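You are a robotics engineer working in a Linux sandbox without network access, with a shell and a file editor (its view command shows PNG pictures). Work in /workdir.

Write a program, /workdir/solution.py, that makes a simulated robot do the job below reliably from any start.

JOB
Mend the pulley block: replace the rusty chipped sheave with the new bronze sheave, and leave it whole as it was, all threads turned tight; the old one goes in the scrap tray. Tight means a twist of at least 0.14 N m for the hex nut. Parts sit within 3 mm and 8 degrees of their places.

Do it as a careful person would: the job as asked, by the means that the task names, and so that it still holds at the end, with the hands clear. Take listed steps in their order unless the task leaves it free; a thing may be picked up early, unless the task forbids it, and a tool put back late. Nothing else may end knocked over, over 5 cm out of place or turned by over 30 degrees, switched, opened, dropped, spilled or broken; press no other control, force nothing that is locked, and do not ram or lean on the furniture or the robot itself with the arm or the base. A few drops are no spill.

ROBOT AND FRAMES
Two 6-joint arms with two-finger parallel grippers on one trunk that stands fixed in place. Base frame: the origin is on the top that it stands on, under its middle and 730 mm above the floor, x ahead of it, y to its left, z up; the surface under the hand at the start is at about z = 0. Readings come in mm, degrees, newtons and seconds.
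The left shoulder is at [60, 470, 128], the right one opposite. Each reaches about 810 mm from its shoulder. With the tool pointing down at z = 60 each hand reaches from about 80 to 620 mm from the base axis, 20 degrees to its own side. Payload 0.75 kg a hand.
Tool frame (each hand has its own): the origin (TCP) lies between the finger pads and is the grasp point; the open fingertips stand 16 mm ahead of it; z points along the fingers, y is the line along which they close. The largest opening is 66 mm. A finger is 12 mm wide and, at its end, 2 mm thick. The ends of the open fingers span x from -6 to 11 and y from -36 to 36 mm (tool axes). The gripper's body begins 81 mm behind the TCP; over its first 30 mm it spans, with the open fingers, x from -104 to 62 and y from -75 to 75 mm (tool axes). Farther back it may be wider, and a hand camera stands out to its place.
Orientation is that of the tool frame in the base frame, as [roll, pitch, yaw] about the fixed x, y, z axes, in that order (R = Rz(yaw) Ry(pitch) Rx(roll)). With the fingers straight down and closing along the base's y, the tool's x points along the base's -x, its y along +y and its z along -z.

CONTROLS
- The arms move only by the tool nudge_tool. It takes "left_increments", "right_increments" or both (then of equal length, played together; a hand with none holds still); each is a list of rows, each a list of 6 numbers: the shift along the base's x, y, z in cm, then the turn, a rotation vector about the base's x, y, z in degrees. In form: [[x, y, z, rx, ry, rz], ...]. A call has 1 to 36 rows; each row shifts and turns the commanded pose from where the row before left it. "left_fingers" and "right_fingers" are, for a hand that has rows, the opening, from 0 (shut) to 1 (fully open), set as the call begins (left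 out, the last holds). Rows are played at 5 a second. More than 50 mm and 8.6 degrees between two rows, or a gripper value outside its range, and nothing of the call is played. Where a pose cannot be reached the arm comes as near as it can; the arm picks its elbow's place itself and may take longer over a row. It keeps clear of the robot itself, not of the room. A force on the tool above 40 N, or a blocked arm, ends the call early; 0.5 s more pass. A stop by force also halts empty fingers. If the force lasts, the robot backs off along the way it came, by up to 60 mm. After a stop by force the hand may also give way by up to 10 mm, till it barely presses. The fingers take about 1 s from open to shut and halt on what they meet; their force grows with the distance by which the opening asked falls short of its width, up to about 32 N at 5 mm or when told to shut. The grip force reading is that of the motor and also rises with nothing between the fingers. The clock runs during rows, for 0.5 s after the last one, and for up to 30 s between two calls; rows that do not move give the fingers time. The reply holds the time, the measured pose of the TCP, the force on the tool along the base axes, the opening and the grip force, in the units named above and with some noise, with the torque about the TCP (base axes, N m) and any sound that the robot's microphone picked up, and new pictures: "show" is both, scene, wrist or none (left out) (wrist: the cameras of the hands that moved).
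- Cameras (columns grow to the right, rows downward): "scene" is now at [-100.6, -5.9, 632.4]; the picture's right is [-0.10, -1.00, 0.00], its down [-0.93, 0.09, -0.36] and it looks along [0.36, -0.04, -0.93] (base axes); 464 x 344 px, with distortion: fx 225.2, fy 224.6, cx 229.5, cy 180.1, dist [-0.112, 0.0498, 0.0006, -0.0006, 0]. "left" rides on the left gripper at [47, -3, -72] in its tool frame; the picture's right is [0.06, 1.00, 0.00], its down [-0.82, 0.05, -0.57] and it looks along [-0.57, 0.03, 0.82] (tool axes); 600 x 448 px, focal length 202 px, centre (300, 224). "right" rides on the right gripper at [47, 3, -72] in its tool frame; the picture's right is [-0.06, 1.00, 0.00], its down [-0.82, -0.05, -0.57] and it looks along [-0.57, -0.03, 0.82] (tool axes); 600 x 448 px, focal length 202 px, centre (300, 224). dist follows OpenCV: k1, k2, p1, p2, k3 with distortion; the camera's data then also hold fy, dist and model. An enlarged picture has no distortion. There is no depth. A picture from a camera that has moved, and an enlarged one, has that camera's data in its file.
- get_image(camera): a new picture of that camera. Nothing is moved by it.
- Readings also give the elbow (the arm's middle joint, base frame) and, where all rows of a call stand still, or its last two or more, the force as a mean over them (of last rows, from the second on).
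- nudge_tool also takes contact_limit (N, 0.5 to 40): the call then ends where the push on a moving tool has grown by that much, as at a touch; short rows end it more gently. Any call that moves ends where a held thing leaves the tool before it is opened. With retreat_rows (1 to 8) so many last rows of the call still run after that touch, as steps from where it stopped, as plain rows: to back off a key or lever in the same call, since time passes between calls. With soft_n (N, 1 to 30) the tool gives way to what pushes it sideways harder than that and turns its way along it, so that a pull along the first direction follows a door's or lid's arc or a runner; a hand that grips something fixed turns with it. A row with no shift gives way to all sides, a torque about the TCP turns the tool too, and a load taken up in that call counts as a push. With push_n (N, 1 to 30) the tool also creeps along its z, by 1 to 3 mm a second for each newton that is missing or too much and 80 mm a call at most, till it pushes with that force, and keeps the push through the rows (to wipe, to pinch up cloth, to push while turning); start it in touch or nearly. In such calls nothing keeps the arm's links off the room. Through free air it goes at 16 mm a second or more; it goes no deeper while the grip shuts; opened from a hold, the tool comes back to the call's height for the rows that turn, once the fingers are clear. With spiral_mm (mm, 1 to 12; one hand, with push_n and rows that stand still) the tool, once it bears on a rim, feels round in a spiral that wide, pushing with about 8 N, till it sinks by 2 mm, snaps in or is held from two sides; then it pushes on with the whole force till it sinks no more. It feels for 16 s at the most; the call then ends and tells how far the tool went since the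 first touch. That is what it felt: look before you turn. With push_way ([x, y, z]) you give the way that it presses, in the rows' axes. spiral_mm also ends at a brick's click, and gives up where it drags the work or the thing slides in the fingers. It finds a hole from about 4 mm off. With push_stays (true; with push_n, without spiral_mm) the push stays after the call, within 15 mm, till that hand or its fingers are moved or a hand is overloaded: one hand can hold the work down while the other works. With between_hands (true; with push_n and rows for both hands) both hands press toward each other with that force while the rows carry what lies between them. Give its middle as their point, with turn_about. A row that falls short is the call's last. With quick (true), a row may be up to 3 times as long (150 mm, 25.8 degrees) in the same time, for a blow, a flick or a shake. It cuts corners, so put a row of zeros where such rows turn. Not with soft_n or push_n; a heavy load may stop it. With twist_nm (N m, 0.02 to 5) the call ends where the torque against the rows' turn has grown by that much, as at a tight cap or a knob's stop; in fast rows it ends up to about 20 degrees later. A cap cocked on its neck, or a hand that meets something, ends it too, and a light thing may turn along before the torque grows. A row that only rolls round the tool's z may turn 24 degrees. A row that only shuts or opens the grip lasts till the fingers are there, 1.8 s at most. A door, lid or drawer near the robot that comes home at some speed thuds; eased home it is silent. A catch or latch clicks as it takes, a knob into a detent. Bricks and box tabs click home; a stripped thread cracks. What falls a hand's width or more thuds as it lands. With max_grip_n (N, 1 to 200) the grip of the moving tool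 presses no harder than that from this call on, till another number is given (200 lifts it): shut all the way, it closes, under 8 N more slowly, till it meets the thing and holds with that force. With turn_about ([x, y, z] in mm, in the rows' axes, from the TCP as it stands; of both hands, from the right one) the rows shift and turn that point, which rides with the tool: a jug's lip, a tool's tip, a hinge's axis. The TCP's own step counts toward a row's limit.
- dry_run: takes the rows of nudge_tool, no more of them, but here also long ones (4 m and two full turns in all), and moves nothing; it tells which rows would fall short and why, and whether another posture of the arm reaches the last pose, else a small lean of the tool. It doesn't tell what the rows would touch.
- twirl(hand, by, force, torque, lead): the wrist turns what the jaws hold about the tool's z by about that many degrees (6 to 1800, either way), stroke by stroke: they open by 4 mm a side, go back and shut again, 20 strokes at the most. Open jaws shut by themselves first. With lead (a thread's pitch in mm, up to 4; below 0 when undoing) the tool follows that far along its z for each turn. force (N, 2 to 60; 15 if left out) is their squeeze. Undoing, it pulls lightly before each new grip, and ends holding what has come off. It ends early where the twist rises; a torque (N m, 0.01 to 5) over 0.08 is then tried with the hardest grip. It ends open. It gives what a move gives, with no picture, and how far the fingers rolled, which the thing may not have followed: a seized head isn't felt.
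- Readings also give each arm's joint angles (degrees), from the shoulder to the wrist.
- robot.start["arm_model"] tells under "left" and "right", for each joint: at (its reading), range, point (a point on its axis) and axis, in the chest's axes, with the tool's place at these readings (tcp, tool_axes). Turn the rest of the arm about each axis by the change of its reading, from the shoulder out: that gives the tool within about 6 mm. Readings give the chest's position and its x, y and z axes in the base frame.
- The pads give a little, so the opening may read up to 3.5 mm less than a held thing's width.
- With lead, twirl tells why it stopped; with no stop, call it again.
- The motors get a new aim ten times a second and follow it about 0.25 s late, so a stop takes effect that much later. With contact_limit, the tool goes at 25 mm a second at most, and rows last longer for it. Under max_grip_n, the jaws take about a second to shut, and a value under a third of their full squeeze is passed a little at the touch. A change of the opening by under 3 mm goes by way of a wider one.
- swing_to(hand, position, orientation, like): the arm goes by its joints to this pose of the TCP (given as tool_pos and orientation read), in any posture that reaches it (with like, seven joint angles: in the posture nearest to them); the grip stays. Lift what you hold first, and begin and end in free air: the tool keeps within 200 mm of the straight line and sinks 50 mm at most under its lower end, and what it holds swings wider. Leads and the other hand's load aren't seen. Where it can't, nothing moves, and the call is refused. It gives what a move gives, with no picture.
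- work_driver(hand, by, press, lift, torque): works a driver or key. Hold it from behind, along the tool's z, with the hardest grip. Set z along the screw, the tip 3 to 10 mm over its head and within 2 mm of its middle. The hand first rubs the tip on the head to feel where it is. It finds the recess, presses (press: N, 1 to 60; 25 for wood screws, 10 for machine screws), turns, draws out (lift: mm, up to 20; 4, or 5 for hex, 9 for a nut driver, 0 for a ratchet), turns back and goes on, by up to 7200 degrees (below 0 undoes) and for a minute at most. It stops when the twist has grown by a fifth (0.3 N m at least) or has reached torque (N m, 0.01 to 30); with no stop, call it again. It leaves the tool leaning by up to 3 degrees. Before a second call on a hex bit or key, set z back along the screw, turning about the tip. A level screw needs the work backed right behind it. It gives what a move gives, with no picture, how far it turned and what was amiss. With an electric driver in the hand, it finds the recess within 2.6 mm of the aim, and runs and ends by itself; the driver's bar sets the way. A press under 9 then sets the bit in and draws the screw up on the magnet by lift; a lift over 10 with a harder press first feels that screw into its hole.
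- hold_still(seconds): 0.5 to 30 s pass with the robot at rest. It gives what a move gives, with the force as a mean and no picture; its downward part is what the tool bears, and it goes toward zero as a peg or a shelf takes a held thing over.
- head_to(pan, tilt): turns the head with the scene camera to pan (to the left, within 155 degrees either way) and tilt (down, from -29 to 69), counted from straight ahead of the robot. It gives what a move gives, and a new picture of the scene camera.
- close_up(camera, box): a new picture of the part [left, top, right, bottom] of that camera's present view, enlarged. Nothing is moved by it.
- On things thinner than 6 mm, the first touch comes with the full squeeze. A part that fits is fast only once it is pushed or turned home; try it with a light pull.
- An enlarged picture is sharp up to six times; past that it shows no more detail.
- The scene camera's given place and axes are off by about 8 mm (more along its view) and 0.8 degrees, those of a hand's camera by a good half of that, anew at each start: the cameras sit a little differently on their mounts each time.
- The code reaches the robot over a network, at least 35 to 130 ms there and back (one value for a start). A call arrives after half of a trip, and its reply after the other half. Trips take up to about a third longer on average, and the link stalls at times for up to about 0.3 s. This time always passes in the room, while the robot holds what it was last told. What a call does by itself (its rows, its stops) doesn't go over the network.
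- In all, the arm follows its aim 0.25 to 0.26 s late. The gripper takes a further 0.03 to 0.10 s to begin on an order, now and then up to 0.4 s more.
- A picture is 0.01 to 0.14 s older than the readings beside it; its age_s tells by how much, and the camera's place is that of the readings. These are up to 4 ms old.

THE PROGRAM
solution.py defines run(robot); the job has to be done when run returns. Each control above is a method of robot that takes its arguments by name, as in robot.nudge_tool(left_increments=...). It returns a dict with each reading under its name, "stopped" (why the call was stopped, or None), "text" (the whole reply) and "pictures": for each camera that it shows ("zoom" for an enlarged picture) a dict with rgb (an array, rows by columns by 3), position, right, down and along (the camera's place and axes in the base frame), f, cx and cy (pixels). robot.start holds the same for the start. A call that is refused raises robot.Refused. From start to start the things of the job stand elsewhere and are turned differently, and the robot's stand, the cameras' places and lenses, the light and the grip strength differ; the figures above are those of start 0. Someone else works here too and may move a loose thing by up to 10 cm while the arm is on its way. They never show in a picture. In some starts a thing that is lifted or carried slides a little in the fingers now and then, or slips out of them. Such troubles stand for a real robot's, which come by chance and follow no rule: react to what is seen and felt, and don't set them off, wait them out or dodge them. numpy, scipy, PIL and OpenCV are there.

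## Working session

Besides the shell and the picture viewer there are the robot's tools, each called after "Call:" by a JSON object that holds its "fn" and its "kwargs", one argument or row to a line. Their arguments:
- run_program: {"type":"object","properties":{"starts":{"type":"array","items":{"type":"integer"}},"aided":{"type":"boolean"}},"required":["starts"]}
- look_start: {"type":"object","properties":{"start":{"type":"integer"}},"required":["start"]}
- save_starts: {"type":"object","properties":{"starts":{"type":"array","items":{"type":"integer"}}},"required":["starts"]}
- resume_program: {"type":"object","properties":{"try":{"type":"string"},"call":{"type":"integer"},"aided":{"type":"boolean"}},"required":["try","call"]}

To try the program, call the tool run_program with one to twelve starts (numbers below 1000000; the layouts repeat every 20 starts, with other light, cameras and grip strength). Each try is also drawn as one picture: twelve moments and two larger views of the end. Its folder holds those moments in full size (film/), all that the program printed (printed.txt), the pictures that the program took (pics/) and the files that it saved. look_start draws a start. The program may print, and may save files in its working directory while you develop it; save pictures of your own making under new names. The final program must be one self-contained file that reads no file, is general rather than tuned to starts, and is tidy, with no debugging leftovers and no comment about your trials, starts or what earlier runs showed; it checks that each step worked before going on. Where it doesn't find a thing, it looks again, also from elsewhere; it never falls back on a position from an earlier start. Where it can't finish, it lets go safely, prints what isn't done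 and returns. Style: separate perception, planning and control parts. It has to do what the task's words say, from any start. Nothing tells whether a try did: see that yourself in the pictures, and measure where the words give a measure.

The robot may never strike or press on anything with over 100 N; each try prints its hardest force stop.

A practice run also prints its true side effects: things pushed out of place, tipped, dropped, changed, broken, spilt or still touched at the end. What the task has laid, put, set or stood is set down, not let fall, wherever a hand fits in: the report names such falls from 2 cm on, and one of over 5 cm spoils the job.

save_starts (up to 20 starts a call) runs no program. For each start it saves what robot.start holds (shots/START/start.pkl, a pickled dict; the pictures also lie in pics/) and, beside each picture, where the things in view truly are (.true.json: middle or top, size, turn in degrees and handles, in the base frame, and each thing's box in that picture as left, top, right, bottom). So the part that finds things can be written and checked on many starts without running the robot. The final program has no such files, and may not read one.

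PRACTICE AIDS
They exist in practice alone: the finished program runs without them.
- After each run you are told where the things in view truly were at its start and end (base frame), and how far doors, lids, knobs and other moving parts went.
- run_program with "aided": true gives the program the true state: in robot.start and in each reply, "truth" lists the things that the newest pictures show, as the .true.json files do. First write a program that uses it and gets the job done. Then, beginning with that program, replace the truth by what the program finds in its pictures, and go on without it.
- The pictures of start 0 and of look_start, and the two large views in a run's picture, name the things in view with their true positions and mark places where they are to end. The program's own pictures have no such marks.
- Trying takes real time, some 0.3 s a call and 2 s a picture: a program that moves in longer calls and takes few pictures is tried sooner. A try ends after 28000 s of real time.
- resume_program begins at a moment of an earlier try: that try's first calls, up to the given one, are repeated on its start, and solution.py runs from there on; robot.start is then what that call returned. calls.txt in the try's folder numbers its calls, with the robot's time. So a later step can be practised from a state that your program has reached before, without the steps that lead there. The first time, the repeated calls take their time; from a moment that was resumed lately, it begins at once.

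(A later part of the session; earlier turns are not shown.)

```bash
cd /workdir && cat src/50_job.py src/27_planning.py
```

```text
# ======================================================================================
# The job
# ======================================================================================

class Job:
    """The steps of the repair. Each starts from a fresh look at the table, and is repeated if it fails."""

    ATTEMPTS = 5

    def __init__(self, robot):
        self.link = Link(robot)
        self.scene = Scene(self.link)
        self.block = self.scene.block
        self.hands = [Hand(self.link, side, self.scene) for side in ("left", "right")]

    def steps(self):
        scene = self.scene
        return ([(f"take off the {part.name}", self.take_off, part) for part in (*scene.nuts, scene.cheek)]
                + [(f"put the {scene.old.name} in the {scene.tray.name}", self.scrap, scene.old)]
                + [(f"put on the {part.name}", self.put_on, part) for part in (scene.new, scene.cheek)]
                + [(f"screw the {nut.name} tight", self.screw_on, nut) for nut in scene.nuts])

    def find(self, *things):
        """Finds the block and these things anew; those that the head does not see, with the hands' cameras."""
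        for thing in self.scene.survey([self.block] + [thing for thing in things if not getattr(thing, "mounted", False)]):
            if not any(hand.search(thing) for hand in self.hands):
                raise Trouble(f"the {thing.name} is nowhere to be seen")

    def lay_aside(self, hand, hands):
        """Lays the part in hand on a free spot that is handy for these hands."""
        place = hand.arm.tool @ hand.grip
        hand.lay_down(free_spot(self.scene, hand.held, place[:3, 3], heading(place), [other.arm for other in hands]))

    def fetch(self, part, goal):
        """Gets the part into a hand that reaches goal, if need be by way of the other hand and the table."""
        places = [self.block.place_of(part)[:3, 3], goal[:3, 3]]
        hand = nearest_hand(self.hands, places)
        giver, taker = (nearest_hand(self.hands, [place]) for place in places)
        if spare_reach(hand.arm, places) < 22 and giver is not taker:
            giver.take(part)
            self.lay_aside(giver, self.hands)
            giver.park()
            self.find(part)
            hand = taker
        hand.take(part)
        return hand

    def take_off(self, part):
        self.find(part)
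        if part.mounted:
            hand = nearest_hand(self.hands, [self.block.place_of(part)[:3, 3]])
            hand.unscrew(part) if isinstance(part, Nut) else hand.take(part)
            self.lay_aside(hand, [hand])

    def scrap(self, part):
        tray = self.scene.tray
        self.find(part, tray)
        if not tray.holds(part):
            self.fetch(part, tray.pose).lay_in(tray)
            self.park()
            self.find(part, tray)
        if not tray.holds(part):
            raise Trouble(f"the {part.name} is not in the {tray.name}")

    def put_on(self, part):
        self.find(part)
        if not part.mounted:
            self.fetch(part, self.block.pose).slide_on()

    def screw_on(self, nut):
        self.find(nut)
        seat = self.block.pose @ nut.seat
        hand = nearest_hand(self.hands, [seat[:3, 3]])
        if not nut.mounted:
            hand = self.fetch(nut, seat)
            hand.start_nut()
        elif nut.lift > 4:  # its thread has not taken well
            hand.unscrew(nut)
            hand.start_nut()
        else:
            hand.reach_for_nut(nut, 1)
            hand.shut_on(nut)
        hand.screw_down(nut)

    def park(self):
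        for hand in self.hands:
            hand.park()

    def clear_hands(self):
        """Lays down whatever is still held, and takes both hands away."""
        for hand in self.hands:
            if hand.held and (hand.held.mounted or hand.arm.opening < 4):
                hand.let_go()
            elif hand.held:
                self.lay_aside(hand, [hand])
            elif hand.arm.tool[2, 3] < LOOK_HEIGHT - 12 or hand.arm.opening < 20:
                hand.withdraw()
        self.park()

    def attempt(self, name, step, part):
        """Tells whether the step could be done."""
        for _ in range(self.ATTEMPTS):
            try:
                self.clear_hands()
                print("STEP", name, self.link.readings["clock"])
                step(part)
                return True
            except Trouble as trouble:
                print(f"While trying to {name}: {trouble}.")
        return False

    def run(self):
        for hand in self.hands:
            hand.arm.synchronise()
        steps = self.steps()
        while steps and self.attempt(*steps[0]):
            steps.pop(0)
        self.clear_hands()
        print("Not done: " + "; ".join(name for name, _, _ in steps) + "." if steps else "The pulley block is mended.")


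def run(robot):
    Job(robot).run()


# ======================================================================================
# Planning: which hand, which heading, which way, and where to lay things down
# ======================================================================================

MAST = np.zeros(2)  # the foot of the scene camera's mast
LOOK_HEIGHT = 88.0  # of the tool, for a first look from above; the fingers clear everything there
CARRY_LOW, CARRY_HIGH = 40.0, STUD_TOP + 13  # of a carried part's underside: over the table, and over the block
ROLL_LIMIT = 166 * DEG


def spare_reach(arm, places):
    """How much farther than to the farthest of these places the arm could work."""
    return min(arm.spare_reach(pointing_down(place, LOOK_HEIGHT, 0.0)) for place in places)


def nearest_hand(hands, places):
    return max(hands, key=lambda hand: spare_reach(hand.arm, places))


def crowding(arm, angles):
    """How far the gripper's long side comes too near to the mast or to the arm's own shoulder."""
    back = apply(arm.chain.forward(angles)[0], (-80, 0, -95))
    return max(0.0, 56 - distance(back, MAST), 105 - distance(back, arm.chain.shoulder))


def handiest(arm, options, tool_for, roll=0.0, hindrance=lambda tool: 0.0):
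    """The option whose tool pose leaves the gripper room and the last joint nearest to roll."""
    def cost(option):
        tool = tool_for(option)
        angles = arm.angles_for(tool)
        if angles is None:
            return np.inf
        at_limit = abs(angles[5]) > ROLL_LIMIT - 10 * DEG
        return abs(angles[5] - roll) + crowding(arm, angles) + 10 * at_limit + hindrance(tool)
    return min(options, key=cost)


def finger_hindrance(table, part, tool):
    """How much other things on the table are in the way of fingers that go round the part."""
    beside = apply(tool, [(0, side * (part.width / 2 + 35), 0) for side in (-1, 1)])
    return np.clip(15 - table.room_at(beside), 0, 15).sum() / 4


def roll_range(arm, target):
    """The widest range over which the last joint can turn with the tool at target."""
    angles = arm.angles_for(pointing_down(target[:3, 3], target[2, 3], heading_for(arm, target[:3, 3], 0.0)))
    rolls = np.linspace(-ROLL_LIMIT, ROLL_LIMIT, 67)
    crowded = np.array([angles is not None and crowding(arm, np.r_[angles[:5], roll]) > 0 for roll in rolls])
    ends = np.flatnonzero(np.r_[True, crowded, True])
    widest = np.diff(ends).argmax()
    return rolls[ends[widest]], rolls[ends[widest + 1] - 2]


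def heading_for(arm, place, roll):
    """The tool's heading at this place when the last joint is at roll."""
    angles = arm.seed(pointing_down(place, 0.0, 0.0))
    return heading(arm.tool_at(np.r_[angles[:5], roll], arm.errors))


def within_reach(arm, target):
    """Target, drawn in toward the shoulder if the arm would be nearly stretched."""
    outward = target[:2, 3] - arm.chain.shoulder[:2]
    return level(outward / np.linalg.norm(outward) * min(0.0, arm.spare_reach(target) - 6)) @ target


def carry_height(part, place, block):
    """How high the part's underside must be at this place."""
    x, y, _ = apply(inverse(block.pose), (*place[:2], 0))
    return np.interp(np.hypot(max(0.0, abs(x) - STUD_X), y) - part.radius, (30, 60), (CARRY_HIGH, CARRY_LOW))


def route(arm, end):
    """Points on the tool's way to end: straight, but round the mast and the shoulder, and within reach."""
    start = arm.tool[:3, 3]
    points = np.linspace(start, end, int(distance(start, end) / 15) + 2)
    for post, berth in (MAST, 150.0), (arm.chain.shoulder[:2], 250.0):
        berths = np.min([distance(tip, post) + np.linalg.norm(points - tip, axis=1) / 2 for tip in (start, end)], axis=0)
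        outward = points[:, :2] - post
        spread = np.maximum(1.0, np.minimum(berth, berths) / np.linalg.norm(outward, axis=1))
        points[:, :2] = post + outward * spread[:, None]
    return points


def free_spot(scene, part, near, yaw, arms):
    """A pose on the bare table, close to near and handy for these arms, to lay the part down at."""
    spots = TableMap.CELLS[::4, ::4].reshape(-1, 2)
    footprint = spots[:, None] + apply(level((0, 0), yaw), [(0, 0, 0), *part.holes])[:, :2]
    room = scene.table.room_at(footprint)
    for other in scene.others(part):
        beyond = np.abs((footprint - other.pose[:2, 3]) @ other.pose[:2, :2]) - other.corners.max(0)
        room = np.minimum(room, np.linalg.norm(np.maximum(beyond, 0), axis=-1))
    margin = room.min(1) - part.corners[:, 1].max()
    shortfall = np.maximum(0, 45 - margin) + 5 * np.maximum(0, 28 - margin)
    shortfall += 3 * np.maximum(0, 160 - np.linalg.norm(spots - MAST, axis=1)) + np.maximum(0, 100 - spots[:, 0])
    for arm in arms:
        reach = np.linalg.norm(spots - arm.chain.shoulder[:2], axis=1)
        shortfall += np.maximum(0, reach - 500) / 5 + 4 * np.maximum(0, reach - 555) + np.maximum(0, 300 - reach)
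    return level(spots[np.argmin(np.linalg.norm(spots - near[:2], axis=1) + 10 * shortfall)], yaw)
```

```bash
cd /workdir && cat src/20_vision.py src/22_shapes.py src/23_things.py
```

```text
# ======================================================================================
# Perception: pictures, outlines of the parts, and fitting the one to the other
# ======================================================================================

# How an edge shows: by colour weights whose sum is higher inside it, or by any change of colour.
RED, GREY, DARK, ANY = np.float32([(1, -1.15, 0), (-1, 0, 1), (-0.33, -0.34, -0.33), (0, 0, 0)])


class View:
    """One picture with its camera's data."""

    def __init__(self, picture):
        self.rgb = picture["rgb"].astype(np.float32)
        self.size = np.array(self.rgb.shape[1::-1])
        self.focal = np.array([picture["f"], picture.get("fy", picture["f"])], float)
        self.centre = np.array([picture["cx"], picture["cy"]]) - 0.5
        self.dist = picture.get("dist")
        axes = np.array([picture["right"], picture["down"], picture["along"]]).T
        self.camera = pose(picture["position"], exp_rot(log_rot(axes)))
        self.hidden = np.zeros(self.rgb.shape[:2], np.uint8)
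        self._blurred = {}

    def pixels(self, points):
        """Pixels of points given in the camera's frame."""
        flat = points[..., :2] / np.maximum(points[..., 2:], 1.0)
        if self.dist is not None:
            r2 = (flat ** 2).sum(-1, keepdims=True)
            flat = flat * (1 + self.dist[0] * r2 + self.dist[1] * r2 ** 2)
        return flat * self.focal + self.centre

    def project(self, points):
        """Pixels of points given in the base frame."""
        return self.pixels(apply(inverse(self.camera), points))

    def sample(self, pixels, blur=1.0):
        blur = round(blur, 1)
        if blur not in self._blurred:
            self._blurred[blur] = cv2.GaussianBlur(self.rgb, (0, 0), blur)
        return cv2.remap(self._blurred[blur], pixels.astype(np.float32), None, cv2.INTER_LINEAR,
                         borderMode=cv2.BORDER_REPLICATE)

    def remove_shading(self):
        """Leaves the colours, but makes shadows and highlights equally bright."""
        shades = cv2.GaussianBlur(self.rgb, (0, 0), 1.0) + 8
        self.rgb, self._blurred = 130 * shades / shades.mean(-1, keepdims=True), {}

    def hide(self, polygon, margin=3):
        """Marks a part of the picture as covered by something nearer."""
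        corners = np.clip(polygon, -20000, 20000).astype(np.int32).reshape(1, -1, 2)
        cv2.fillPoly(self.hidden, corners, 1)
        cv2.polylines(self.hidden, corners, True, 1, 2 * margin)

    def hide_behind(self, points):
        self.hide(cv2.convexHull(self.project(points).astype(np.float32)))

    def shows(self, pixels):
        index = np.clip(np.round(pixels), 0, self.size - 1).astype(int)
        inside = ((pixels > 3) & (pixels < self.size - 4)).all(-1)
        return inside & (self.hidden[index[..., 1], index[..., 0]] == 0)


class Outline:
    """Points along a part's edges, in the part's frame.

    Edges run anticlockwise about their face; slack is how far (mm) an edge may lie off.
    """

    def __init__(self, least_share=0.55):
        self.least_share = least_share  # of the points that must meet an edge for the part to count as seen
        self.points, self.tangents = np.zeros((0, 3)), np.zeros((0, 3))
        self.looks, self.slack = np.zeros((0, 3), np.float32), np.zeros(0)

    def add(self, points, tangents, look, slack=0.05, keep=None):
        if keep is not None:
            chosen = keep(points)
            points, tangents = points[chosen], tangents[chosen]
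        self.points = np.vstack([self.points, points])
        self.tangents = np.vstack([self.tangents, tangents])
        self.looks = np.vstack([self.looks, np.tile(look, (len(points), 1))])
        self.slack = np.append(self.slack, [slack] * len(points))

    def line(self, a, b, look, step=2.0, trim=1.5, **options):
        a, b = np.array(a, float), np.array(b, float)
        length = np.linalg.norm(b - a)
        along = np.linspace(trim, length - trim, max(2, int(length / step)))[:, None]
        self.add(a + along * (b - a) / length, np.tile((b - a) / length, (len(along), 1)), look, **options)

    def circle(self, centre, radius, look, count=24, **options):
        angle = np.arange(count) * 2 * np.pi / count
        cos, sin, zero = np.cos(angle), np.sin(angle), np.zeros(count)
        self.add(np.array(centre) + radius * np.c_[cos, sin, zero], np.c_[-sin, cos, zero], look, **options)

    def in_view(self, view, relative):
        """Pixels, outward unit normals and pixels per mm, for the part at `relative` in the camera's frame."""
        points = apply(relative, self.points)
        pixels = view.pixels(points)
        along = view.pixels(apply(relative, self.points + 0.1 * self.tangents)) - pixels
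        along /= np.linalg.norm(along, axis=1)[:, None] + 1e-9
        return pixels, np.c_[-along[:, 1], along[:, 0]], view.focal[0] / np.maximum(points[:, 2], 1.0)

    def contrast(self, view, pixels, across, blur):
        """How strongly each edge shows at pixels (candidates x points x 2), over +- across."""
        change = view.sample(pixels - across, blur) - view.sample(pixels + across, blur)
        return np.where(self.looks.any(1), np.einsum("cpk,pk->cp", change, self.looks),
                        np.sqrt(np.einsum("cpk,cpk->cp", change, change) / 3))


def placement_scores(view, outline, relative, offsets, tolerance):
    """For each of the part's poses relative @ offsets, how well its edges meet the picture's."""
    _, normals, scale = outline.in_view(view, relative)
    reach = max(1.0, tolerance * np.median(scale))
    scores = []
    for batch in np.array_split(relative @ offsets, len(offsets) // 2000 + 1):
        pixels = view.pixels(outline.points @ batch[:, :3, :3].transpose(0, 2, 1) + batch[:, None, :3, 3])
        steps = outline.contrast(view, pixels, normals * reach, max(1.0, reach / 2))
        scores.append((np.tanh(steps / 25) * view.shows(pixels)).mean(1))
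    return np.concatenate(scores)


def best_placement(view, outline, relative, offsets, tolerance):
    return offsets[placement_scores(view, outline, relative, offsets, tolerance).argmax()]


def offset_grid(span, step, yaws=(0.0,), heights=(0.0,)):
    shifts = np.arange(-round(span / step), round(span / step) + 1) * step
    x, y, z, yaw = (axis.ravel() for axis in np.meshgrid(shifts, shifts, heights, yaws))
    offsets = np.tile(np.eye(4), (len(x), 1, 1))
    offsets[:, :3, :3] = exp_rot(UP * yaw[:, None])
    offsets[:, :3, 3] = np.c_[x, y, z]
    return offsets


def coarse_search(view, shape, relative, doubt, yaw_doubt, height_doubt=0.0, finest=0.8):
    """The offset, in a part's own frame, that best lays its outline on the picture; searched from coarse to fine."""
    found = np.eye(4)
    while True:
        outline = shape(inverse(relative @ found)[:3, 3])
        step = max(finest, doubt / 7)
        yaw_step = min(8 * DEG, 1.5 * step / np.linalg.norm(outline.points[:, :2], axis=1).max())
        yaws = np.arange(-round(yaw_doubt / yaw_step), round(yaw_doubt / yaw_step) + 1) * yaw_step
        heights = np.arange(-int(height_doubt / step / 3), int(height_doubt / step / 3) + 1) * step * 3
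        found = found @ best_placement(view, outline, relative @ found, offset_grid(doubt, step, yaws, heights), step)
        if step <= finest:
            return found
        doubt, yaw_doubt, height_doubt = 2 * step, min(yaw_doubt, 1.5 * yaw_step), min(height_doubt, 4 * step)


def edge_candidates(view, outline, pixels, normals, span):
    """For each outline point, the offsets (pixels) along its normal of up to three clear edges."""
    offsets = np.arange(-span - 1, span + 1.01, 0.5)
    steps = outline.contrast(view, pixels + offsets[:, None, None] * normals, normals * 0.5, 1.0).T
    before, here, after = steps[:, :-2], steps[:, 1:-1], steps[:, 2:]
    strength = np.where((here >= before) & (here > after) & (here > 2.5), here, 0.0)
    place = offsets[1:-1] + 0.25 * (before - after) / np.minimum(before - 2 * here + after, -1e-6)
    order = np.argsort(-strength, axis=1)[:, :3]
    strength, place = np.take_along_axis(strength, order, 1), np.take_along_axis(place, order, 1)
    return np.where(strength > 0.35 * strength[:, :1], place, 1e3)


class Fit:
    """Robust fit of some parameters, with a Gaussian prior about zero, to the edges in a picture.

    place(parameters) gives the part's pose in the camera's frame, and shape(eye) its outline as
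    seen from a point in its own frame. spans are the search widths (mm) of the successive rounds.
    """

    POINTS_PER_MEASUREMENT = 8.0  # neighbouring edge points share their errors

    def __init__(self, view, shape, place, prior, start, spans):
        self.values = np.array(start, float)
        weight_of_prior = np.linalg.inv(prior)
        nudges = np.diag(np.sqrt(np.diag(prior)) * 1e-3)
        for span in spans:
            relative = place(self.values)
            outline = shape(inverse(relative)[:3, 3])
            pixels, normals, scale = outline.in_view(view, relative)
            shown = view.shows(pixels)
            width = max(2.0, (span + 2 * outline.slack.min()) * np.median(scale))
            candidates = edge_candidates(view, outline, pixels, normals, width)
            slopes = np.transpose([((view.pixels(apply(place(self.values + nudge), outline.points)) - pixels)
                                    * normals).sum(1) / nudge.max() for nudge in nudges])
            noise = np.hypot(0.3, outline.slack * scale)
            change = np.zeros(len(start))
            for softness in (0.6, 0.4, 0.25, 0.2):
                misses = candidates - (slopes @ change)[:, None]
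                miss = np.take_along_axis(misses, np.abs(misses).argmin(1)[:, None], 1)[:, 0]
                trust = shown / (1 + (miss / np.maximum(softness * width, 2 * noise)) ** 2) ** 2
                weights = trust / noise ** 2 / self.POINTS_PER_MEASUREMENT
                information = slopes.T @ (slopes * weights[:, None]) + weight_of_prior
                change += np.linalg.solve(information, slopes.T @ (weights * miss)
                                          - weight_of_prior @ (self.values + change))
            self.values += change
        self.covariance = np.linalg.inv(information)
        self.outline, self.relative = outline, place(self.values)
        self.met = shown & (np.abs(miss) < 3 * noise)
        self.matches = int(self.met.sum())
        self.share = self.matches / max(1, shown.sum())
        self.good = self.matches >= 30 and self.share >= outline.least_share


def fit_level(view, shape, guess, doubt, yaw_doubt, height_doubt):
    """Pose of a part that lies level near guess, with the camera where the view has it; and the fit."""
    relative = inverse(view.camera) @ guess
    found = coarse_search(view, shape, relative, doubt, yaw_doubt, min(doubt, height_doubt))
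    fit = Fit(view, shape, lambda values: relative @ level(values[:2], values[3], values[2]),
              np.diag([doubt, doubt, 12.0, 1.0]) ** 2, np.r_[found[:3, 3], heading(found)], (1.5, 1.0, 0.6, 0.4))
    return view.camera @ fit.relative, fit


# ---- The parts' outlines as seen from an eye. Each part has its origin in the middle of its underside. ----

CHEEK_CORNERS = np.array([(66, -13), (66, 13), (30, 29), (-30, 29), (-66, 13), (-66, -13), (-30, -29), (30, -29)])
STRAP_CORNERS = rectangle(61.75, 11.9)
TRAY_CORNERS = rectangle(54.5, 59.5)
NUT_CORNERS = polygon(13.1 / np.sqrt(3), 6)
SHEAVE_SEAT, SHEAVE_HEIGHT, SHEAVE_RADIUS = 7.0, 20.0, 28.0
CHEEK_SEAT, CHEEK_HEIGHT = 28.5, 12.0
NUT_SEAT, NUT_HEIGHT = 40.5, 6.5
STUD_X, STUD_TOP, PIN_TOP = 46.0, 50.8, 39.9
TRAY_FLOOR, TRAY_RIM = 4.0, 21.5
FINGERTIP = 16.0


def sides(corners, eye):
    """Each side of a convex polygon, and how far the eye stands out beyond it."""
    for a, b in zip(corners, np.roll(corners, -1, axis=0)):
        outward = np.array([b[1] - a[1], a[0] - b[0]]) / np.linalg.norm(b - a)
        yield a, b, (eye[:2] - a) @ outward


def seen_past(eye, posts):
    """A test for points that no round upright post (x, radius, bottom, top) hides from the eye."""
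    def seen(points):
        clear = np.ones(len(points), bool)
        for x, radius, bottom, top in posts:
            for z in np.linspace(bottom, top, 7):
                ray = points + (eye - points) * ((z - points[:, 2]) / (eye[2] - points[:, 2]))[:, None]
                clear &= (z < points[:, 2] + 1.5) | (np.hypot(ray[:, 0] - x, ray[:, 1]) > radius + 1)
        return clear
    return seen


def add_cheek(outline, eye, seat, foot):
    """The cheek's edges; on the eye's side, the red ends at the height foot."""
    for a, b, beyond in sides(CHEEK_CORNERS, eye):
        if beyond >= 0:
            outline.line((*a, foot), (*b, foot), RED, slack=0.1 + foot * beyond / eye[2])
        elif a[0] != b[0] or -beyond < 0.35 * (eye[2] - seat):
            outline.line((*a, seat + 4.1), (*b, seat + 4.1), RED)
    for a, b, beyond in sides(STRAP_CORNERS, eye):
        against_red = a[0] != b[0] or -beyond < 0.35 * (eye[2] - seat)
        outline.line((*a, seat + 11.5), (*b, seat + 11.5), -RED if against_red else ANY,
                     slack=0.05 if beyond < 0 else 0.3)


def add_tips(outline):
    outline.circle((0, 0, PIN_TOP), 4.93, ANY)
    for end in (-1, 1):
        outline.circle((end * STUD_X, 0, STUD_TOP), 3.15, ANY, count=12, slack=0.1)


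def closed_block_outline(eye):
    outline = Outline()
    add_cheek(outline, eye, CHEEK_SEAT, 2.5)
    add_tips(outline)
    return outline


def open_block_outline(eye, with_sheave=False):
    outline = Outline()
    posts = [(0, 6, SHEAVE_SEAT, PIN_TOP)] + [(0, SHEAVE_RADIUS, SHEAVE_SEAT, 26)] * with_sheave
    for end in (-1, 1):
        posts += [(end * STUD_X, 11, SHEAVE_SEAT, CHEEK_SEAT), (end * STUD_X, 4, CHEEK_SEAT, STUD_TOP)]
        posts += [(end * x, 8, 12, 22) for x in (60, 72)]  # the hook's shank, at either end
    seen = seen_past(eye, posts)
    for a, b, beyond in sides(CHEEK_CORNERS, eye):
        z, slack = (6.2, 0.05) if beyond < 0 else (2.5, 0.1 + 2.5 * beyond / eye[2])
        outline.line((*a, z), (*b, z), RED, slack=slack, keep=seen)
    for end in (-1, 1):
        outline.circle((end * STUD_X, 0, CHEEK_SEAT - 0.2), 11, ANY, count=30, keep=seen)
    if with_sheave:
        outline.circle((0, 0, SHEAVE_SEAT + 18.8), SHEAVE_RADIUS, ANY, count=60, slack=0.25, keep=seen)
    add_tips(outline)
    return outline


def block_with_sheave_outline(eye):
    return open_block_outline(eye, with_sheave=True)


def stud_outline(eye):
    outline = Outline(least_share=0.72)
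    for radius, z in (3.0, STUD_TOP), (4.0, STUD_TOP - 1):
        outline.circle((0, 0, z), radius, ANY, count=32, slack=0.08)
    return outline


def cheek_outline(eye):
    outline = Outline()
    add_cheek(outline, eye, 0.0, 1.0)
    for x, radius in (-STUD_X, 4.8), (0, 6.85), (STUD_X, 4.8):
        outline.circle((x, 0, CHEEK_HEIGHT), radius, ANY)
    return outline


def sheave_outline(eye):
    outline = Outline(least_share=0.62)

    def facing(points):
        return points[:, :2] @ eye[:2] > SHEAVE_RADIUS ** 2

    outline.circle((0, 0, 19.0), SHEAVE_RADIUS, ANY, count=90, keep=lambda points: ~facing(points))
    outline.circle((0, 0, 2.2), SHEAVE_RADIUS, ANY, count=90, keep=facing, slack=0.2)
    outline.circle((0, 0, SHEAVE_HEIGHT), 6.4, ANY, count=36)
    return outline


def nut_outline(eye):
    outline = Outline(least_share=0.61)
    for a, b, beyond in sides(NUT_CORNERS, eye):
        outline.line((*a, NUT_HEIGHT), (*b, NUT_HEIGHT), ANY, step=0.7, trim=0.8)
        if beyond > 0.1 * eye[2]:
            outline.line((*a, 0), (*b, 0), ANY, step=1.4, trim=0.8, slack=0.15)
    return outline


def loose_nut_outline(eye):
    outline = nut_outline(eye)
    outline.circle((0, 0, NUT_HEIGHT), 4.3, ANY, count=30)
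    return outline


def tray_outline(eye):
    outline = Outline()
    for a, b, beyond in sides(TRAY_CORNERS, eye):
        z, slack = (TRAY_RIM, 0.8) if beyond < 0 else (4.0, 1.0)
        outline.line((*a, z), (*b, z), GREY, trim=12, slack=slack)
    return outline


def finger_corners(opening, side, outer=26.0, inner=40.0):
    """A finger's silhouette in the tool's frame: down its outer edge, across its tip, up its inner edge."""
    y = opening / 2 - 0.13
    back, near, far = np.array([(8.3, y + 2.0, FINGERTIP), (8.3, y, FINGERTIP), (-1.5, y, FINGERTIP)])
    corners = [back + outer * np.array([0.204, 0.433, -1]), back, near, far, far + inner * np.array([-0.36, 0.101, -1])]
    return np.array(corners) * (1, side, 1)


def fingers_outline(opening):
    outline = Outline()
    for side in (1, -1):
        corners = finger_corners(opening, side)
        for first in (0, 2, 3):
            outline.line(*corners[first:first + 2][::side], DARK, step=0.7 if first == 2 else 1.2, slack=0.0)
    return outline


# ---- The things of the job, and what is known of them ----

class Thing:
    """Something on the table. Its pose is None until it has been seen."""

    name, colour, outline = "", "", None
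    corners, height = None, 0.0
    period = np.pi  # the least turn after which it looks the same
    pose = None

    @property
    def radius(self):
        return np.linalg.norm(self.corners, axis=1).max()

    def hull(self, frame):
        return apply(frame, [(*corner, z) for corner in self.corners for z in (0, self.height)])

    def surroundings(self, frame, margin):
        return box_around(frame, *(self.corners.max(0) + margin), self.height)


class Tray(Thing):
    name, colour, outline = "scrap tray", "grey", staticmethod(tray_outline)
    corners, height = TRAY_CORNERS, 26.0

    def holds(self, part):
        return not part.mounted and (np.abs(apply(inverse(self.pose), part.pose[:3, 3])[:2]) < 32).all()


class Part(Thing):
    """A thing that is taken off the block or put on it. While it is mounted, the block's pose gives its own."""

    width = opening = 0.0  # of the fingers: on it, and to go round it
    grip_height = grip_ahead = 0.0  # of the fingertips above its underside; of its middle along the tool's x
    grip_play = 1.5  # how far off its middle the fingers may shut
    weight = 0.0  # N
    entry = 0.0  # height of the tips of the posts that it goes over
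    holes = [(0.0, 0.0, 0.0)]
    steps_aside = [(0.0, 0.0, 0.0)]  # moves of the tool after which the camera sees past it to its posts

    def __init__(self, name, seat, mounted):
        self.name, self.seat, self.mounted = name, seat, mounted

    def grasp(self, frame, yaw):
        """The tool's pose for gripping the part at frame, heading as near to yaw as its shape allows."""
        if self.period:
            yaw += wrap(heading(frame) - yaw, self.period)
        return pointing_down(frame[:2, 3] - self.grip_ahead * direction(yaw),
                             frame[2, 3] + self.grip_height + FINGERTIP, yaw)


class Sheave(Part):
    outline, corners, height, period = staticmethod(sheave_outline), polygon(28.5, 16), SHEAVE_HEIGHT, 0.0
    width, opening, grip_height, grip_ahead, weight, entry = 55.2, 66.0, 2.8, 2.5, 3.2, PIN_TOP
    turns_on_seat = (0.0, np.pi)  # the fingers fit only beside the block's long sides

    def __init__(self, name, colour, mounted):
        super().__init__(name, pose(UP * SHEAVE_SEAT), mounted)
        self.colour = colour


class Cheek(Part):
    colour, outline, corners, height = "red", staticmethod(cheek_outline), CHEEK_CORNERS, CHEEK_HEIGHT
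    width, opening, grip_height, grip_ahead, weight, entry = 23.7, 40.0, 6.6, 3.0, 3.7, STUD_TOP
    holes = [(-STUD_X, 0.0, 0.0), (STUD_X, 0.0, 0.0)]
    steps_aside = [(-22.0, -66.0, 0.0), (-22.0, 66.0, 0.0)]
    turns_on_seat = (0.0,)

    def __init__(self):
        super().__init__("upper cheek", pose(UP * CHEEK_SEAT), True)


class Nut(Part):
    outline, corners, height, period = staticmethod(loose_nut_outline), NUT_CORNERS, NUT_HEIGHT, 60 * DEG
    width, opening, grip_play, entry = 12.0, 32.0, 0.7, STUD_TOP
    steps_aside = [(-25.0, 0.0, 0.0)]
    PITCH, THREAD = 1.25, 7.5

    def __init__(self, name, end):
        super().__init__(name, pose((end * STUD_X, 0, NUT_SEAT)), True)
        self.turns_on_seat = np.pi * (end > 0) + np.arange(-90, 91, 30) * DEG  # with the camera over the block
        self.lift = 0.0  # how far up its thread it stands

    @property
    def grip_height(self):
        return max(3.1, self.lift + 1.0) if self.mounted else 1.3


class Block(Thing):
    """The lower cheek with its hook, studs and pin."""

    name, colour, corners, height = "pulley block", "red", CHEEK_CORNERS, STUD_TOP

    def __init__(self, cheek, sheaves):
        self.cheek, self.sheaves = cheek, sheaves

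    @property
    def outline(self):
        if self.cheek.mounted:
            return closed_block_outline
        return block_with_sheave_outline if any(sheave.mounted for sheave in self.sheaves) else open_block_outline

    def place_of(self, part):
        return self.pose @ part.seat if part.mounted else part.pose
```

```bash
cd /workdir && cat src/24_handcam.py; cat mk.sh dev/log.py dev/dbg.py
```

```text
# ---- Searching the whole table ----

def peaks(places, scores, spacing, count):
    """The best few of these places, no two nearer than spacing."""
    for _ in range(count):
        if scores.max() < 0.12:
            return
        best = places[scores.argmax()]
        yield best
        scores = scores * (np.linalg.norm(places - best, axis=1) > spacing)


class TableMap:
    """A picture laid onto the table, with each cell's colour judged against the wood's."""

    CELL = 2.0
    CORNER = np.array([-40.0, -480.0])
    CELLS = np.stack(np.meshgrid(np.arange(340), np.arange(500), indexing="ij"), -1) * CELL + CORNER

    def __init__(self, view, height):
        points = apply(inverse(view.camera), np.dstack([self.CELLS, np.full(self.CELLS.shape[:2], height)]))
        pixels = view.pixels(points)
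        self.seen = view.shows(pixels) & (points[..., 2] > 10)
        shades = np.log(view.sample(pixels, 0.6) + 8)
        within_reach = self.seen & (np.abs(self.CELLS - (250, 0)) < (200, 330)).all(-1)
        wood = np.median(shades[within_reach if within_reach.any() else self.seen], axis=0)
        red, green, blue = np.moveaxis(shades - wood, -1, 0)
        light = green - cv2.blur(np.clip(green, -0.3, 0.3), (41, 41))
        odd = (np.hypot(red - green, green - blue) > 0.14) | (np.abs(light) > 0.35)
        self.colours = {"red": (red - green > 0.25) & (green - blue < 0.1), "grey": red - blue < -0.17,
                        "rust": (red - green > 0.22) & (green - blue > 0.05),
                        "bronze": (green - blue > 0.22) & (red - green < 0.25)}
        self.bare = self.seen & ~odd
        taken = self.opened(~self.bare, 6)
        paper = self.opened(self.colours["grey"] & (green > 0.1), 16)
        self.room = np.minimum(self.distances(taken), self.distances(paper) - 50)

    def opened(self, mask, width):
        return cv2.morphologyEx(mask.astype(np.uint8), cv2.MORPH_OPEN, np.ones((int(width / self.CELL),) * 2))

    def distances(self, mask):
        return np.minimum(cv2.distanceTransform(1 - mask, cv2.DIST_L2, 5), 500) * self.CELL

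    def share_of(self, mask, inner, outer):
        """For each cell, the share of the ring about it that is in mask."""
        offsets = np.arange(-int(outer / self.CELL), int(outer / self.CELL) + 1) * self.CELL
        radii = np.hypot(offsets, offsets[:, None])
        ring = ((radii >= inner) & (radii <= outer)).astype(np.float32)
        return cv2.filter2D(mask.astype(np.float32), -1, ring / ring.sum())

    def patches(self, thing, count):
        """The middles of the patches most like the thing in colour and size, with wood about them."""
        radius = np.linalg.norm(thing.corners, axis=1).mean() * 0.9
        scores = self.share_of(self.colours[thing.colour] & self.seen, 0, radius)
        scores = cv2.GaussianBlur(scores * self.share_of(self.bare, radius + 4, radius + 40), (0, 0), 1 + radius / 20)
        return peaks(self.CELLS.reshape(-1, 2), scores.ravel(), radius + 8, count)

    def at(self, values, points):
        """A map's values at these points."""
        cells = np.round((np.asarray(points)[..., :2] - self.CORNER) / self.CELL).astype(int)
        cells = np.clip(cells, 0, np.array(values.shape) - 1)
        return values[cells[..., 0], cells[..., 1]]

    def room_at(self, points):
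        """How far each point is from anything that lies on the table."""
        return self.at(self.room, points)


class Camera:
    """The scene camera; and what all cameras can do."""

    HEIGHT_DOUBT = 0.0  # how much of an error in its own height shows in the size of things

    def __init__(self, link, name):
        self.link, self.name = link, name
        self.whole = View(link.start["pictures"][name])

    @property
    def pose(self):
        return self.whole.camera

    def prepared(self, view):
        return view

    def picture(self):
        self.whole = View(self.link.call("get_image", camera=self.name)["pictures"][self.name])
        return self.prepared(self.whole)

    def enlarge(self, points):
        """An enlarged picture that holds these points of the base frame."""
        pixels = self.whole.pixels(apply(inverse(self.pose), points))
        middle = (pixels.min(0) + pixels.max(0)) / 2
        low = np.clip(np.minimum(pixels.min(0) - 6, middle - 30), 0, self.whole.size - 60)
        high = np.clip(pixels.max(0) + 6, low + 60, self.whole.size)
        return View(self.link.call("close_up", camera=self.name, box=[int(v) for v in (*low, *high)])["pictures"]["zoom"])

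    def look_at(self, points):
        return self.prepared(self.enlarge(points))

    def examine(self, thing, guess, doubt, yaw_doubt):
        """How well the thing is seen to lie level near guess (0 if it is not), and its pose."""
        view = self.look_at(box_around(guess, thing.radius + doubt, thing.radius + doubt, thing.height))
        if thing.colour == "grey":
            view.remove_shading()
        found, fit = fit_level(view, thing.outline, guess, doubt, min(yaw_doubt, thing.period / 2), self.HEIGHT_DOUBT)
        if isinstance(thing, Tray):  # being nearly square, it is easily mistaken by a quarter turn
            turned = fit_level(view, thing.outline, found @ level((0, 0), np.pi / 2), 8.0, 0.0, self.HEIGHT_DOUBT)
            found, fit = max((found, fit), turned, key=lambda result: result[1].matches)
        eye, ray = view.camera[:3, 3], found[:3, 3] - view.camera[:3, 3]
        return fit.share * fit.good, level(eye + ray * (guess[2, 3] - eye[2]) / ray[2], heading(found), guess[2, 3])

    def small_shapes(self, thing, middle, count):
        """The places about middle, with wood round them, whose edges are most like those of this small thing."""
        view = self.look_at(box_around(level(middle), 125, 125, 0))
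        relative = inverse(view.camera) @ level(middle)
        offsets = offset_grid(120, 1.5, np.arange(3) * thing.period / 3)
        places, table = offsets[:, :2, 3] + middle, TableMap(view, 0.0)
        scores = placement_scores(view, thing.outline(inverse(relative)[:3, 3]), relative, offsets, 1.0)
        scores *= table.at(table.share_of(table.bare | ~table.seen, thing.radius + 2, thing.radius + 12), places)
        return peaks(places, scores, 2 * thing.radius, count)

    def guesses(self, view, thing, middle, taken):
        """Poses to look for the thing at, each with its doubts: where it was, then whatever looks like it."""
        if thing.pose is not None:
            yield thing.pose, 15.0, 30 * DEG
        places = TableMap(view, thing.height / 2).patches(thing, 6) if thing.colour else self.small_shapes(thing, middle, 5)
        for place in places:
            if all(distance(place, other) > min(25.0, 2 * thing.radius) for other in taken):
                yield level(place, 0.0 if thing.pose is None else heading(thing.pose)), 6 + thing.radius / 4, np.pi

    def search(self, view, thing, middle, taken):
        """The thing's pose, but none at the places taken; or None. A small thing is looked for about middle only."""
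        best = 0.0, None
        for guess, doubt, yaw_doubt in self.guesses(view, thing, middle, taken):
            if view.shows(view.project(guess[:3, 3])):
                best = max(best, self.examine(thing, guess, doubt, yaw_doubt), key=lambda result: result[0])
            if best[0] > 0.75:
                break
        return best[1]


class Scene:
    """What lies where, kept up to date with the scene camera."""

    GAZES = [(0, 62), (30, 55), (-30, 55)]  # the head's pan and tilt, degrees

    def __init__(self, link):
        self.link, self.camera = link, Camera(link, "scene")
        self.old, self.new = Sheave("rusty sheave", "rust", True), Sheave("bronze sheave", "bronze", False)
        self.nuts = [Nut("first nut", 1), Nut("second nut", -1)]
        self.cheek, self.tray = Cheek(), Tray()
        self.block = Block(self.cheek, (self.old, self.new))
        self.table = None

    def loose_parts(self):
        return [part for part in (self.old, self.new, self.cheek, *self.nuts) if not part.mounted]

    def others(self, thing):
        return [other for other in (self.block, self.tray, *self.loose_parts())
                if other is not thing and other.pose is not None]

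    def search(self, camera, view, thing, middle):
        """Updates the thing's pose from this camera. Tells whether it was seen."""
        taken = [other.pose[:3, 3] for other in self.others(thing) if other is not self.tray and thing is not self.tray]
        found = camera.search(view, thing, middle, taken)
        if found is not None:
            thing.pose = found
        return found is not None

    def survey(self, things):
        """Maps the table and looks for these things. Returns those that it does not see."""
        for pan, down in self.GAZES:
            view = self.camera.whole = View(self.link.call("head_to", pan=pan, tilt=down)["pictures"]["scene"])
            if pan == 0:
                self.table = TableMap(view, 0.0)
            things = [thing for thing in things
                      if not self.search(self.camera, view, thing, None if thing.pose is None else thing.pose[:2, 3])]
            if not things:
                break
        return things


# ---- Looking closely ----

class HandCamera(Camera):
    """Finds parts relative to one hand, and learns from them how far the arm's readings are off."""

    HEIGHT_DOUBT = 10.0
    ERROR_PRIOR = np.r_[np.array([1.5, 2.0, 3.0, 3.0, 3.0, 3.0]) * DEG, [3.0] * 3]
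    ERROR_PLAY = np.r_[np.array([0.03, 0.03, 0.05, 0.1, 0.1, 0.1]) * DEG, [0.2] * 3]

    def __init__(self, link, arm):
        super().__init__(link, arm.side)
        self.arm = arm
        self.stated_mount = inverse(arm.tool) @ self.whole.camera
        self.mount = self.stated_mount
        self.covariance = np.diag(self.ERROR_PRIOR ** 2)
        self.last_angles, self.last_load = arm.angles, 0.0
        self.calibrated = False
        self.fit_mount(self.whole, offset_grid(9, 0.75, heights=np.arange(-14, 14.1, 2)))

    @property
    def pose(self):
        return self.arm.tool @ self.mount

    def prepared(self, view):
        """Gives the view its true place, and hides the fingers in it."""
        view.camera = self.pose
        for side in (1, -1):
            edge = view.pixels(apply(inverse(self.mount), finger_corners(self.arm.opening, side, 30.0, 75.0)))
            far = 10 * view.focal[0]
            view.hide(np.vstack([edge, edge[-1] + (0, far), edge[0] + (side * far, -0.08 * far)]))
        return view

    def fit_mount(self, view, offsets):
        """Finds where the camera truly sits on the hand, from the outline of the fingers."""
        outline = fingers_outline(self.arm.opening)
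        stated = inverse(self.stated_mount)
        offset = best_placement(view, outline, inverse(self.mount), offsets, 1.2)
        start = difference(inverse(self.mount) @ offset, stated)
        fit = Fit(view, lambda eye: outline, lambda values: displaced(stated, values),
                  np.diag(np.r_[3, 3, 5, [0.3 * DEG] * 3] ** 2), start, (2.5, 1.5, 1.0, 0.5, 0.5))
        if fit.share > 0.7:
            self.mount = inverse(fit.relative)
        return fit.share > 0.7

    def calibrate(self):
        """Refines the mount by an enlarged picture of the open fingers."""
        view = self.enlarge(apply(self.arm.tool, fingers_outline(self.arm.opening).points))
        self.calibrated = (self.fit_mount(view, offset_grid(2, 0.5, heights=np.arange(-3, 3.1)))
                           or self.fit_mount(view, offset_grid(9, 0.75, heights=np.arange(-14, 14.1, 2))))

    def locate(self, view, shape, guess, doubt, yaw_doubt):
        """Pose of a part that lies level near guess, or None. Also corrects the arm's errors."""
        arm, angles = self.arm, self.arm.angles
        moved = np.abs(angles - self.last_angles)[:5].max() / (8 * DEG) + abs(arm.load - self.last_load)
        covariance = self.covariance + np.diag((self.ERROR_PLAY * (1 + min(4.0, moved))) ** 2)
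        jacobian = np.c_[arm.chain.forward(angles)[1], np.eye(6, 3)][:3]
        spread = jacobian @ covariance @ jacobian.T
        found = coarse_search(view, shape, inverse(self.pose) @ guess, doubt, yaw_doubt, 2 * np.sqrt(spread[2, 2]),
                              finest=min(0.8, doubt / 7))
        start = guess @ level(found[:2, 3], heading(found))
        sink = -found[2, 3] * covariance @ jacobian.T @ np.linalg.inv(spread)[2]

        def part(values):
            return start @ level(values[9:11], values[11])

        def place(values):
            return inverse(arm.tool_at(angles, arm.errors + values[:9]) @ self.mount) @ part(values)

        prior = np.diag(np.r_[np.zeros(9), 30.0, 30.0, 3 * yaw_doubt + 1e-4] ** 2)
        prior[:9, :9] = covariance
        spans = (4.0, 3.0, 2.0) * bool(spread[2, 2] > 9) + (1.5, 1.0, 0.6, 0.6)
        fit = Fit(view, shape, place, prior, np.r_[sink, 0, 0, 0], spans)
        if not fit.good:
            return None
        arm.errors = arm.errors + fit.values[:9]
        self.covariance, self.last_angles, self.last_load = fit.covariance[:9, :9], angles, arm.load
        return part(fit.values)

    def stud(self, guess):
        """Pose of the stud that stands near guess, or None."""
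        view = self.look_at(box_around(raised(guess, STUD_TOP), 8, 8, 0))
        relative = inverse(view.camera) @ guess
        offsets = offset_grid(2.4, 0.2)
        scores = placement_scores(view, stud_outline(None), relative, offsets, 0.2)
        fits = [Fit(view, stud_outline, lambda values: relative @ level(values), np.eye(2) * 9, start, (0.4, 0.3))
                for start in peaks(offsets[:, :2, 3], scores / max(scores.max(), 1e-6), 0.7, 4)]
        fit = max(fits, key=lambda fit: fit.share, default=None)
        return view.camera @ fit.relative if fit and fit.good else None

    def on_stud(self, seat, lift):
        """Pose of the nut that stands about lift above its seat, or None."""
        guess = raised(seat, lift)
        view = self.look_at(box_around(guess, 14, 14, 10))
        relative = inverse(view.camera) @ guess
        offsets = offset_grid(0.4, 0.4, np.arange(-30, 30, 4) * DEG, np.arange(-lift - 1, 10 - lift, 0.7))
        found = best_placement(view, nut_outline(inverse(relative)[:3, 3]), relative, offsets, 0.4)
        fit = Fit(view, nut_outline, lambda values: relative @ level(values[:2], values[3], values[2]),
                  np.diag([0.3, 0.3, 10.0, 1.0]) ** 2, np.r_[found[:3, 3], heading(found)], (0.8, 0.5, 0.3))
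        return view.camera @ fit.relative if fit.good else None

    def in_hand(self, part, guess):
        """Pose, in the tool's frame, of a part that is held about as guess has it; or None."""
        view = self.look_at(part.surroundings(self.arm.tool @ guess, 6))
        found = coarse_search(view, part.outline, inverse(self.mount) @ guess, 4.0, 0.0, 4.0, finest=0.6)
        fit = max((Fit(view, part.outline, lambda values: inverse(self.mount) @ displaced(guess, values),
                       np.diag([3.0, 1.0, 3.0, 2 * DEG, 4 * DEG, 3 * DEG]) ** 2, start, (2.0, 1.2, 0.8, 0.5, 0.4))
                   for start in (difference(guess @ found, guess), np.zeros(6), np.eye(6)[2] * 3)),
                  key=lambda fit: fit.share)
        return displaced(guess, fit.values) if fit.good else None
#!/bin/bash
# usage: mk.sh [experiment files]  -> development build
cd /workdir; cat src/*.py "$@" dev/log.py dev/dbg.py > solution.py; python3 -m py_compile solution.py; date

class Logged:
    """development only: writes every call and reply to log.jsonl"""
    def __init__(self, robot):
        import json
        self._r=robot; self.start=robot.start; self.Refused=robot.Refused; self._n=0; self._p=0
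        self._f=open('log.jsonl','w'); self._w('start',{},robot.start)
    def _w(self,name,kw,r):
        import json
        d={k:v for k,v in r.items() if k!='pictures'}
        pics=list((r.get('pictures') or {}).keys())
        if pics and name!='start': self._p+=1
        self._f.write(json.dumps(dict(n=self._n,call=name,kw=kw,pic=self._p if pics else None,pics=pics,r=d),default=lambda o:o.tolist())+'\n'); self._f.flush()
    def note(self,**kw):
        import json
        self._f.write(json.dumps(dict(n=self._n,call='note',kw=kw,pic=None,pics=[],r={}),default=lambda o:o.tolist())+'\n'); self._f.flush()
    def __getattr__(self,name):
        fn=getattr(self._r,name)
        def call(**kw):
            self._n+=1
            r=fn(**kw); self._w(name,kw,r); return r
        return call

# ---------- development only ----------
import time as _time
_T0=_time.process_time()
_fit_init=Fit.__init__
_N=[0]; _ROBOT=[None]
def _dbg_fit(self,view,shape,place,prior,start,spans):
    _fit_init(self,view,shape,place,prior,start,spans)
    im=view.rgb[:,:,::-1].astype(np.uint8).copy()
    px=self.outline.in_view(view,self.relative)[0]; sh=view.shows(px)
    for q,m,s in zip(px,self.met,sh):
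        if abs(q).max()<5000: cv2.circle(im,(int(q[0]*16),int(q[1]*16)),14,(0,255,0) if m else (255,0,255) if s else (255,128,0),-1,cv2.LINE_AA,4)
    n=_ROBOT[0]._n if _ROBOT[0] else 0
    cv2.putText(im,f"{self.matches} {self.share:.2f}",(3,40),0,0.7,(0,255,255),2)
    _N[0]+=1; cv2.imwrite(f"fit_{n:03d}_{_N[0]:03d}.jpg",im,[1,90])
    print(f"   [{n}] fit {getattr(shape,'__name__','?')} n={self.matches} share={self.share:.2f}")
Fit.__init__=_dbg_fit
_move=Arm.move
def _dbg_move(self,target,*a,**k):
    ok=_move(self,target,*a,**k); d=difference(self.tool,target)
    print(f"   [{_ROBOT[0]._n}] {self.side[0]} move to {np.round(target[:3,3],1)} err {np.round(d[:3],1)} {np.round(d[3:]/DEG,1)} F {self.reading('wrist_force')} w {self.opening}",'' if ok else 'STOP')
    return ok
Arm.move=_dbg_move
_trim=Arm.trim
def _dbg_trim(self,target,*a,**k):
    q=self.angles; ok=_trim(self,target,*a,**k); d=difference(self.tool,target)
    print(f"   [{_ROBOT[0]._n}] {self.side[0]} trim err {np.round(d[:3],1)} {np.round(d[3:]/DEG,1)} dq {np.round((self.angles-q)/DEG,2)} sag {np.round(self.extra_sag/DEG,1)}")
    return ok
Arm.trim=_dbg_trim
_call=Link.call
def _dbg_call(self,control,**k):
    r=_call(self,control,**k)
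    extra=[l for l in r['text'].split('\n') if not l.startswith(('left_','right_','clock','chest','head pan')) and 'joints allow' not in l and 'of its own' not in l]
    if extra and extra!=['taken']: print(f"   [{_ROBOT[0]._n}] {control} t={r.get('clock')}:",' | '.join(extra).replace('; the commanded pose is now the measured one',''))
    return r
Link.call=_dbg_call
_look=Hand.look
def _dbg_look(self,thing,*a,**k):
    p=thing.pose; _look(self,thing,*a,**k); d=difference(thing.pose,p)
    print(f"   [{_ROBOT[0]._n}] look {thing.name} at {np.round(thing.pose[:2,3],1)} {heading(thing.pose)/DEG:.1f} moved {np.round(d[:2],1)} {d[5]/DEG:.1f} tool z {self.arm.tool[2,3]:.1f} tilt {tilt(self.arm.tool)/DEG:.1f}")
Hand.look=_dbg_look
_cg=Hand.check_grip
def _dbg_cg(self):
    g=self.grip; _cg(self); d=difference(self.grip,g)
    print(f"   [{_ROBOT[0]._n}] grip {self.held.name} {np.round(self.grip[:3,3],1)} lean {np.round(self.grip[:2,2]/DEG,1)} changed {np.round(d[:3],1)} {np.round(d[3:]/DEG,1)}")
Hand.check_grip=_dbg_cg
_sv=Scene.survey
def _dbg_sv(self,things):
    r=_sv(self,things)
    print(f"   [{_ROBOT[0]._n}] survey",[(t.name,None if t.pose is None else (*np.round(t.pose[:2,3]).tolist(),round(heading(t.pose)/DEG))) for t in things],'missing',[t.name for t in r])
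    return r
Scene.survey=_dbg_sv
_fs=free_spot
def free_spot(scene,part,*a):
    p=_fs(scene,part,*a); im=cv2.applyColorMap(np.clip(scene.table.room*3,0,255).astype(np.uint8),cv2.COLORMAP_VIRIDIS)
    c=((apply(p,np.c_[part.corners,np.zeros(len(part.corners))])[:,:2]-TableMap.CORNER)/2).astype(np.int32)[:,::-1].copy()
    cv2.polylines(im,[c],True,(0,0,255),2); cv2.imwrite(f"spot_{_ROBOT[0]._n:03d}.jpg",im[::-1,::-1]); return p
_mn=Hand.measure_nut
def _dbg_mn(self,nut):
    _mn(self,nut); print(f"   [{_ROBOT[0]._n}] nut turn {wrap(heading(nut.seat),60*DEG)/DEG:.1f}")
Hand.measure_nut=_dbg_mn
_run=run
def run(robot):
    np.set_printoptions(precision=2,suppress=True,linewidth=200)
    _ROBOT[0]=Logged(robot)
    import sys,io,contextlib,traceback
    with open('out.txt','w') as f, contextlib.redirect_stdout(f):
        try: _run(_ROBOT[0])
        except Exception: traceback.print_exc(file=f)
        print('cpu',round(_time.process_time()-_T0,1))
    print(''.join(l for l in open('out.txt') if l.startswith(('While','Not done','The pulley','Trace')) or 'Error' in l)[-400:])
```

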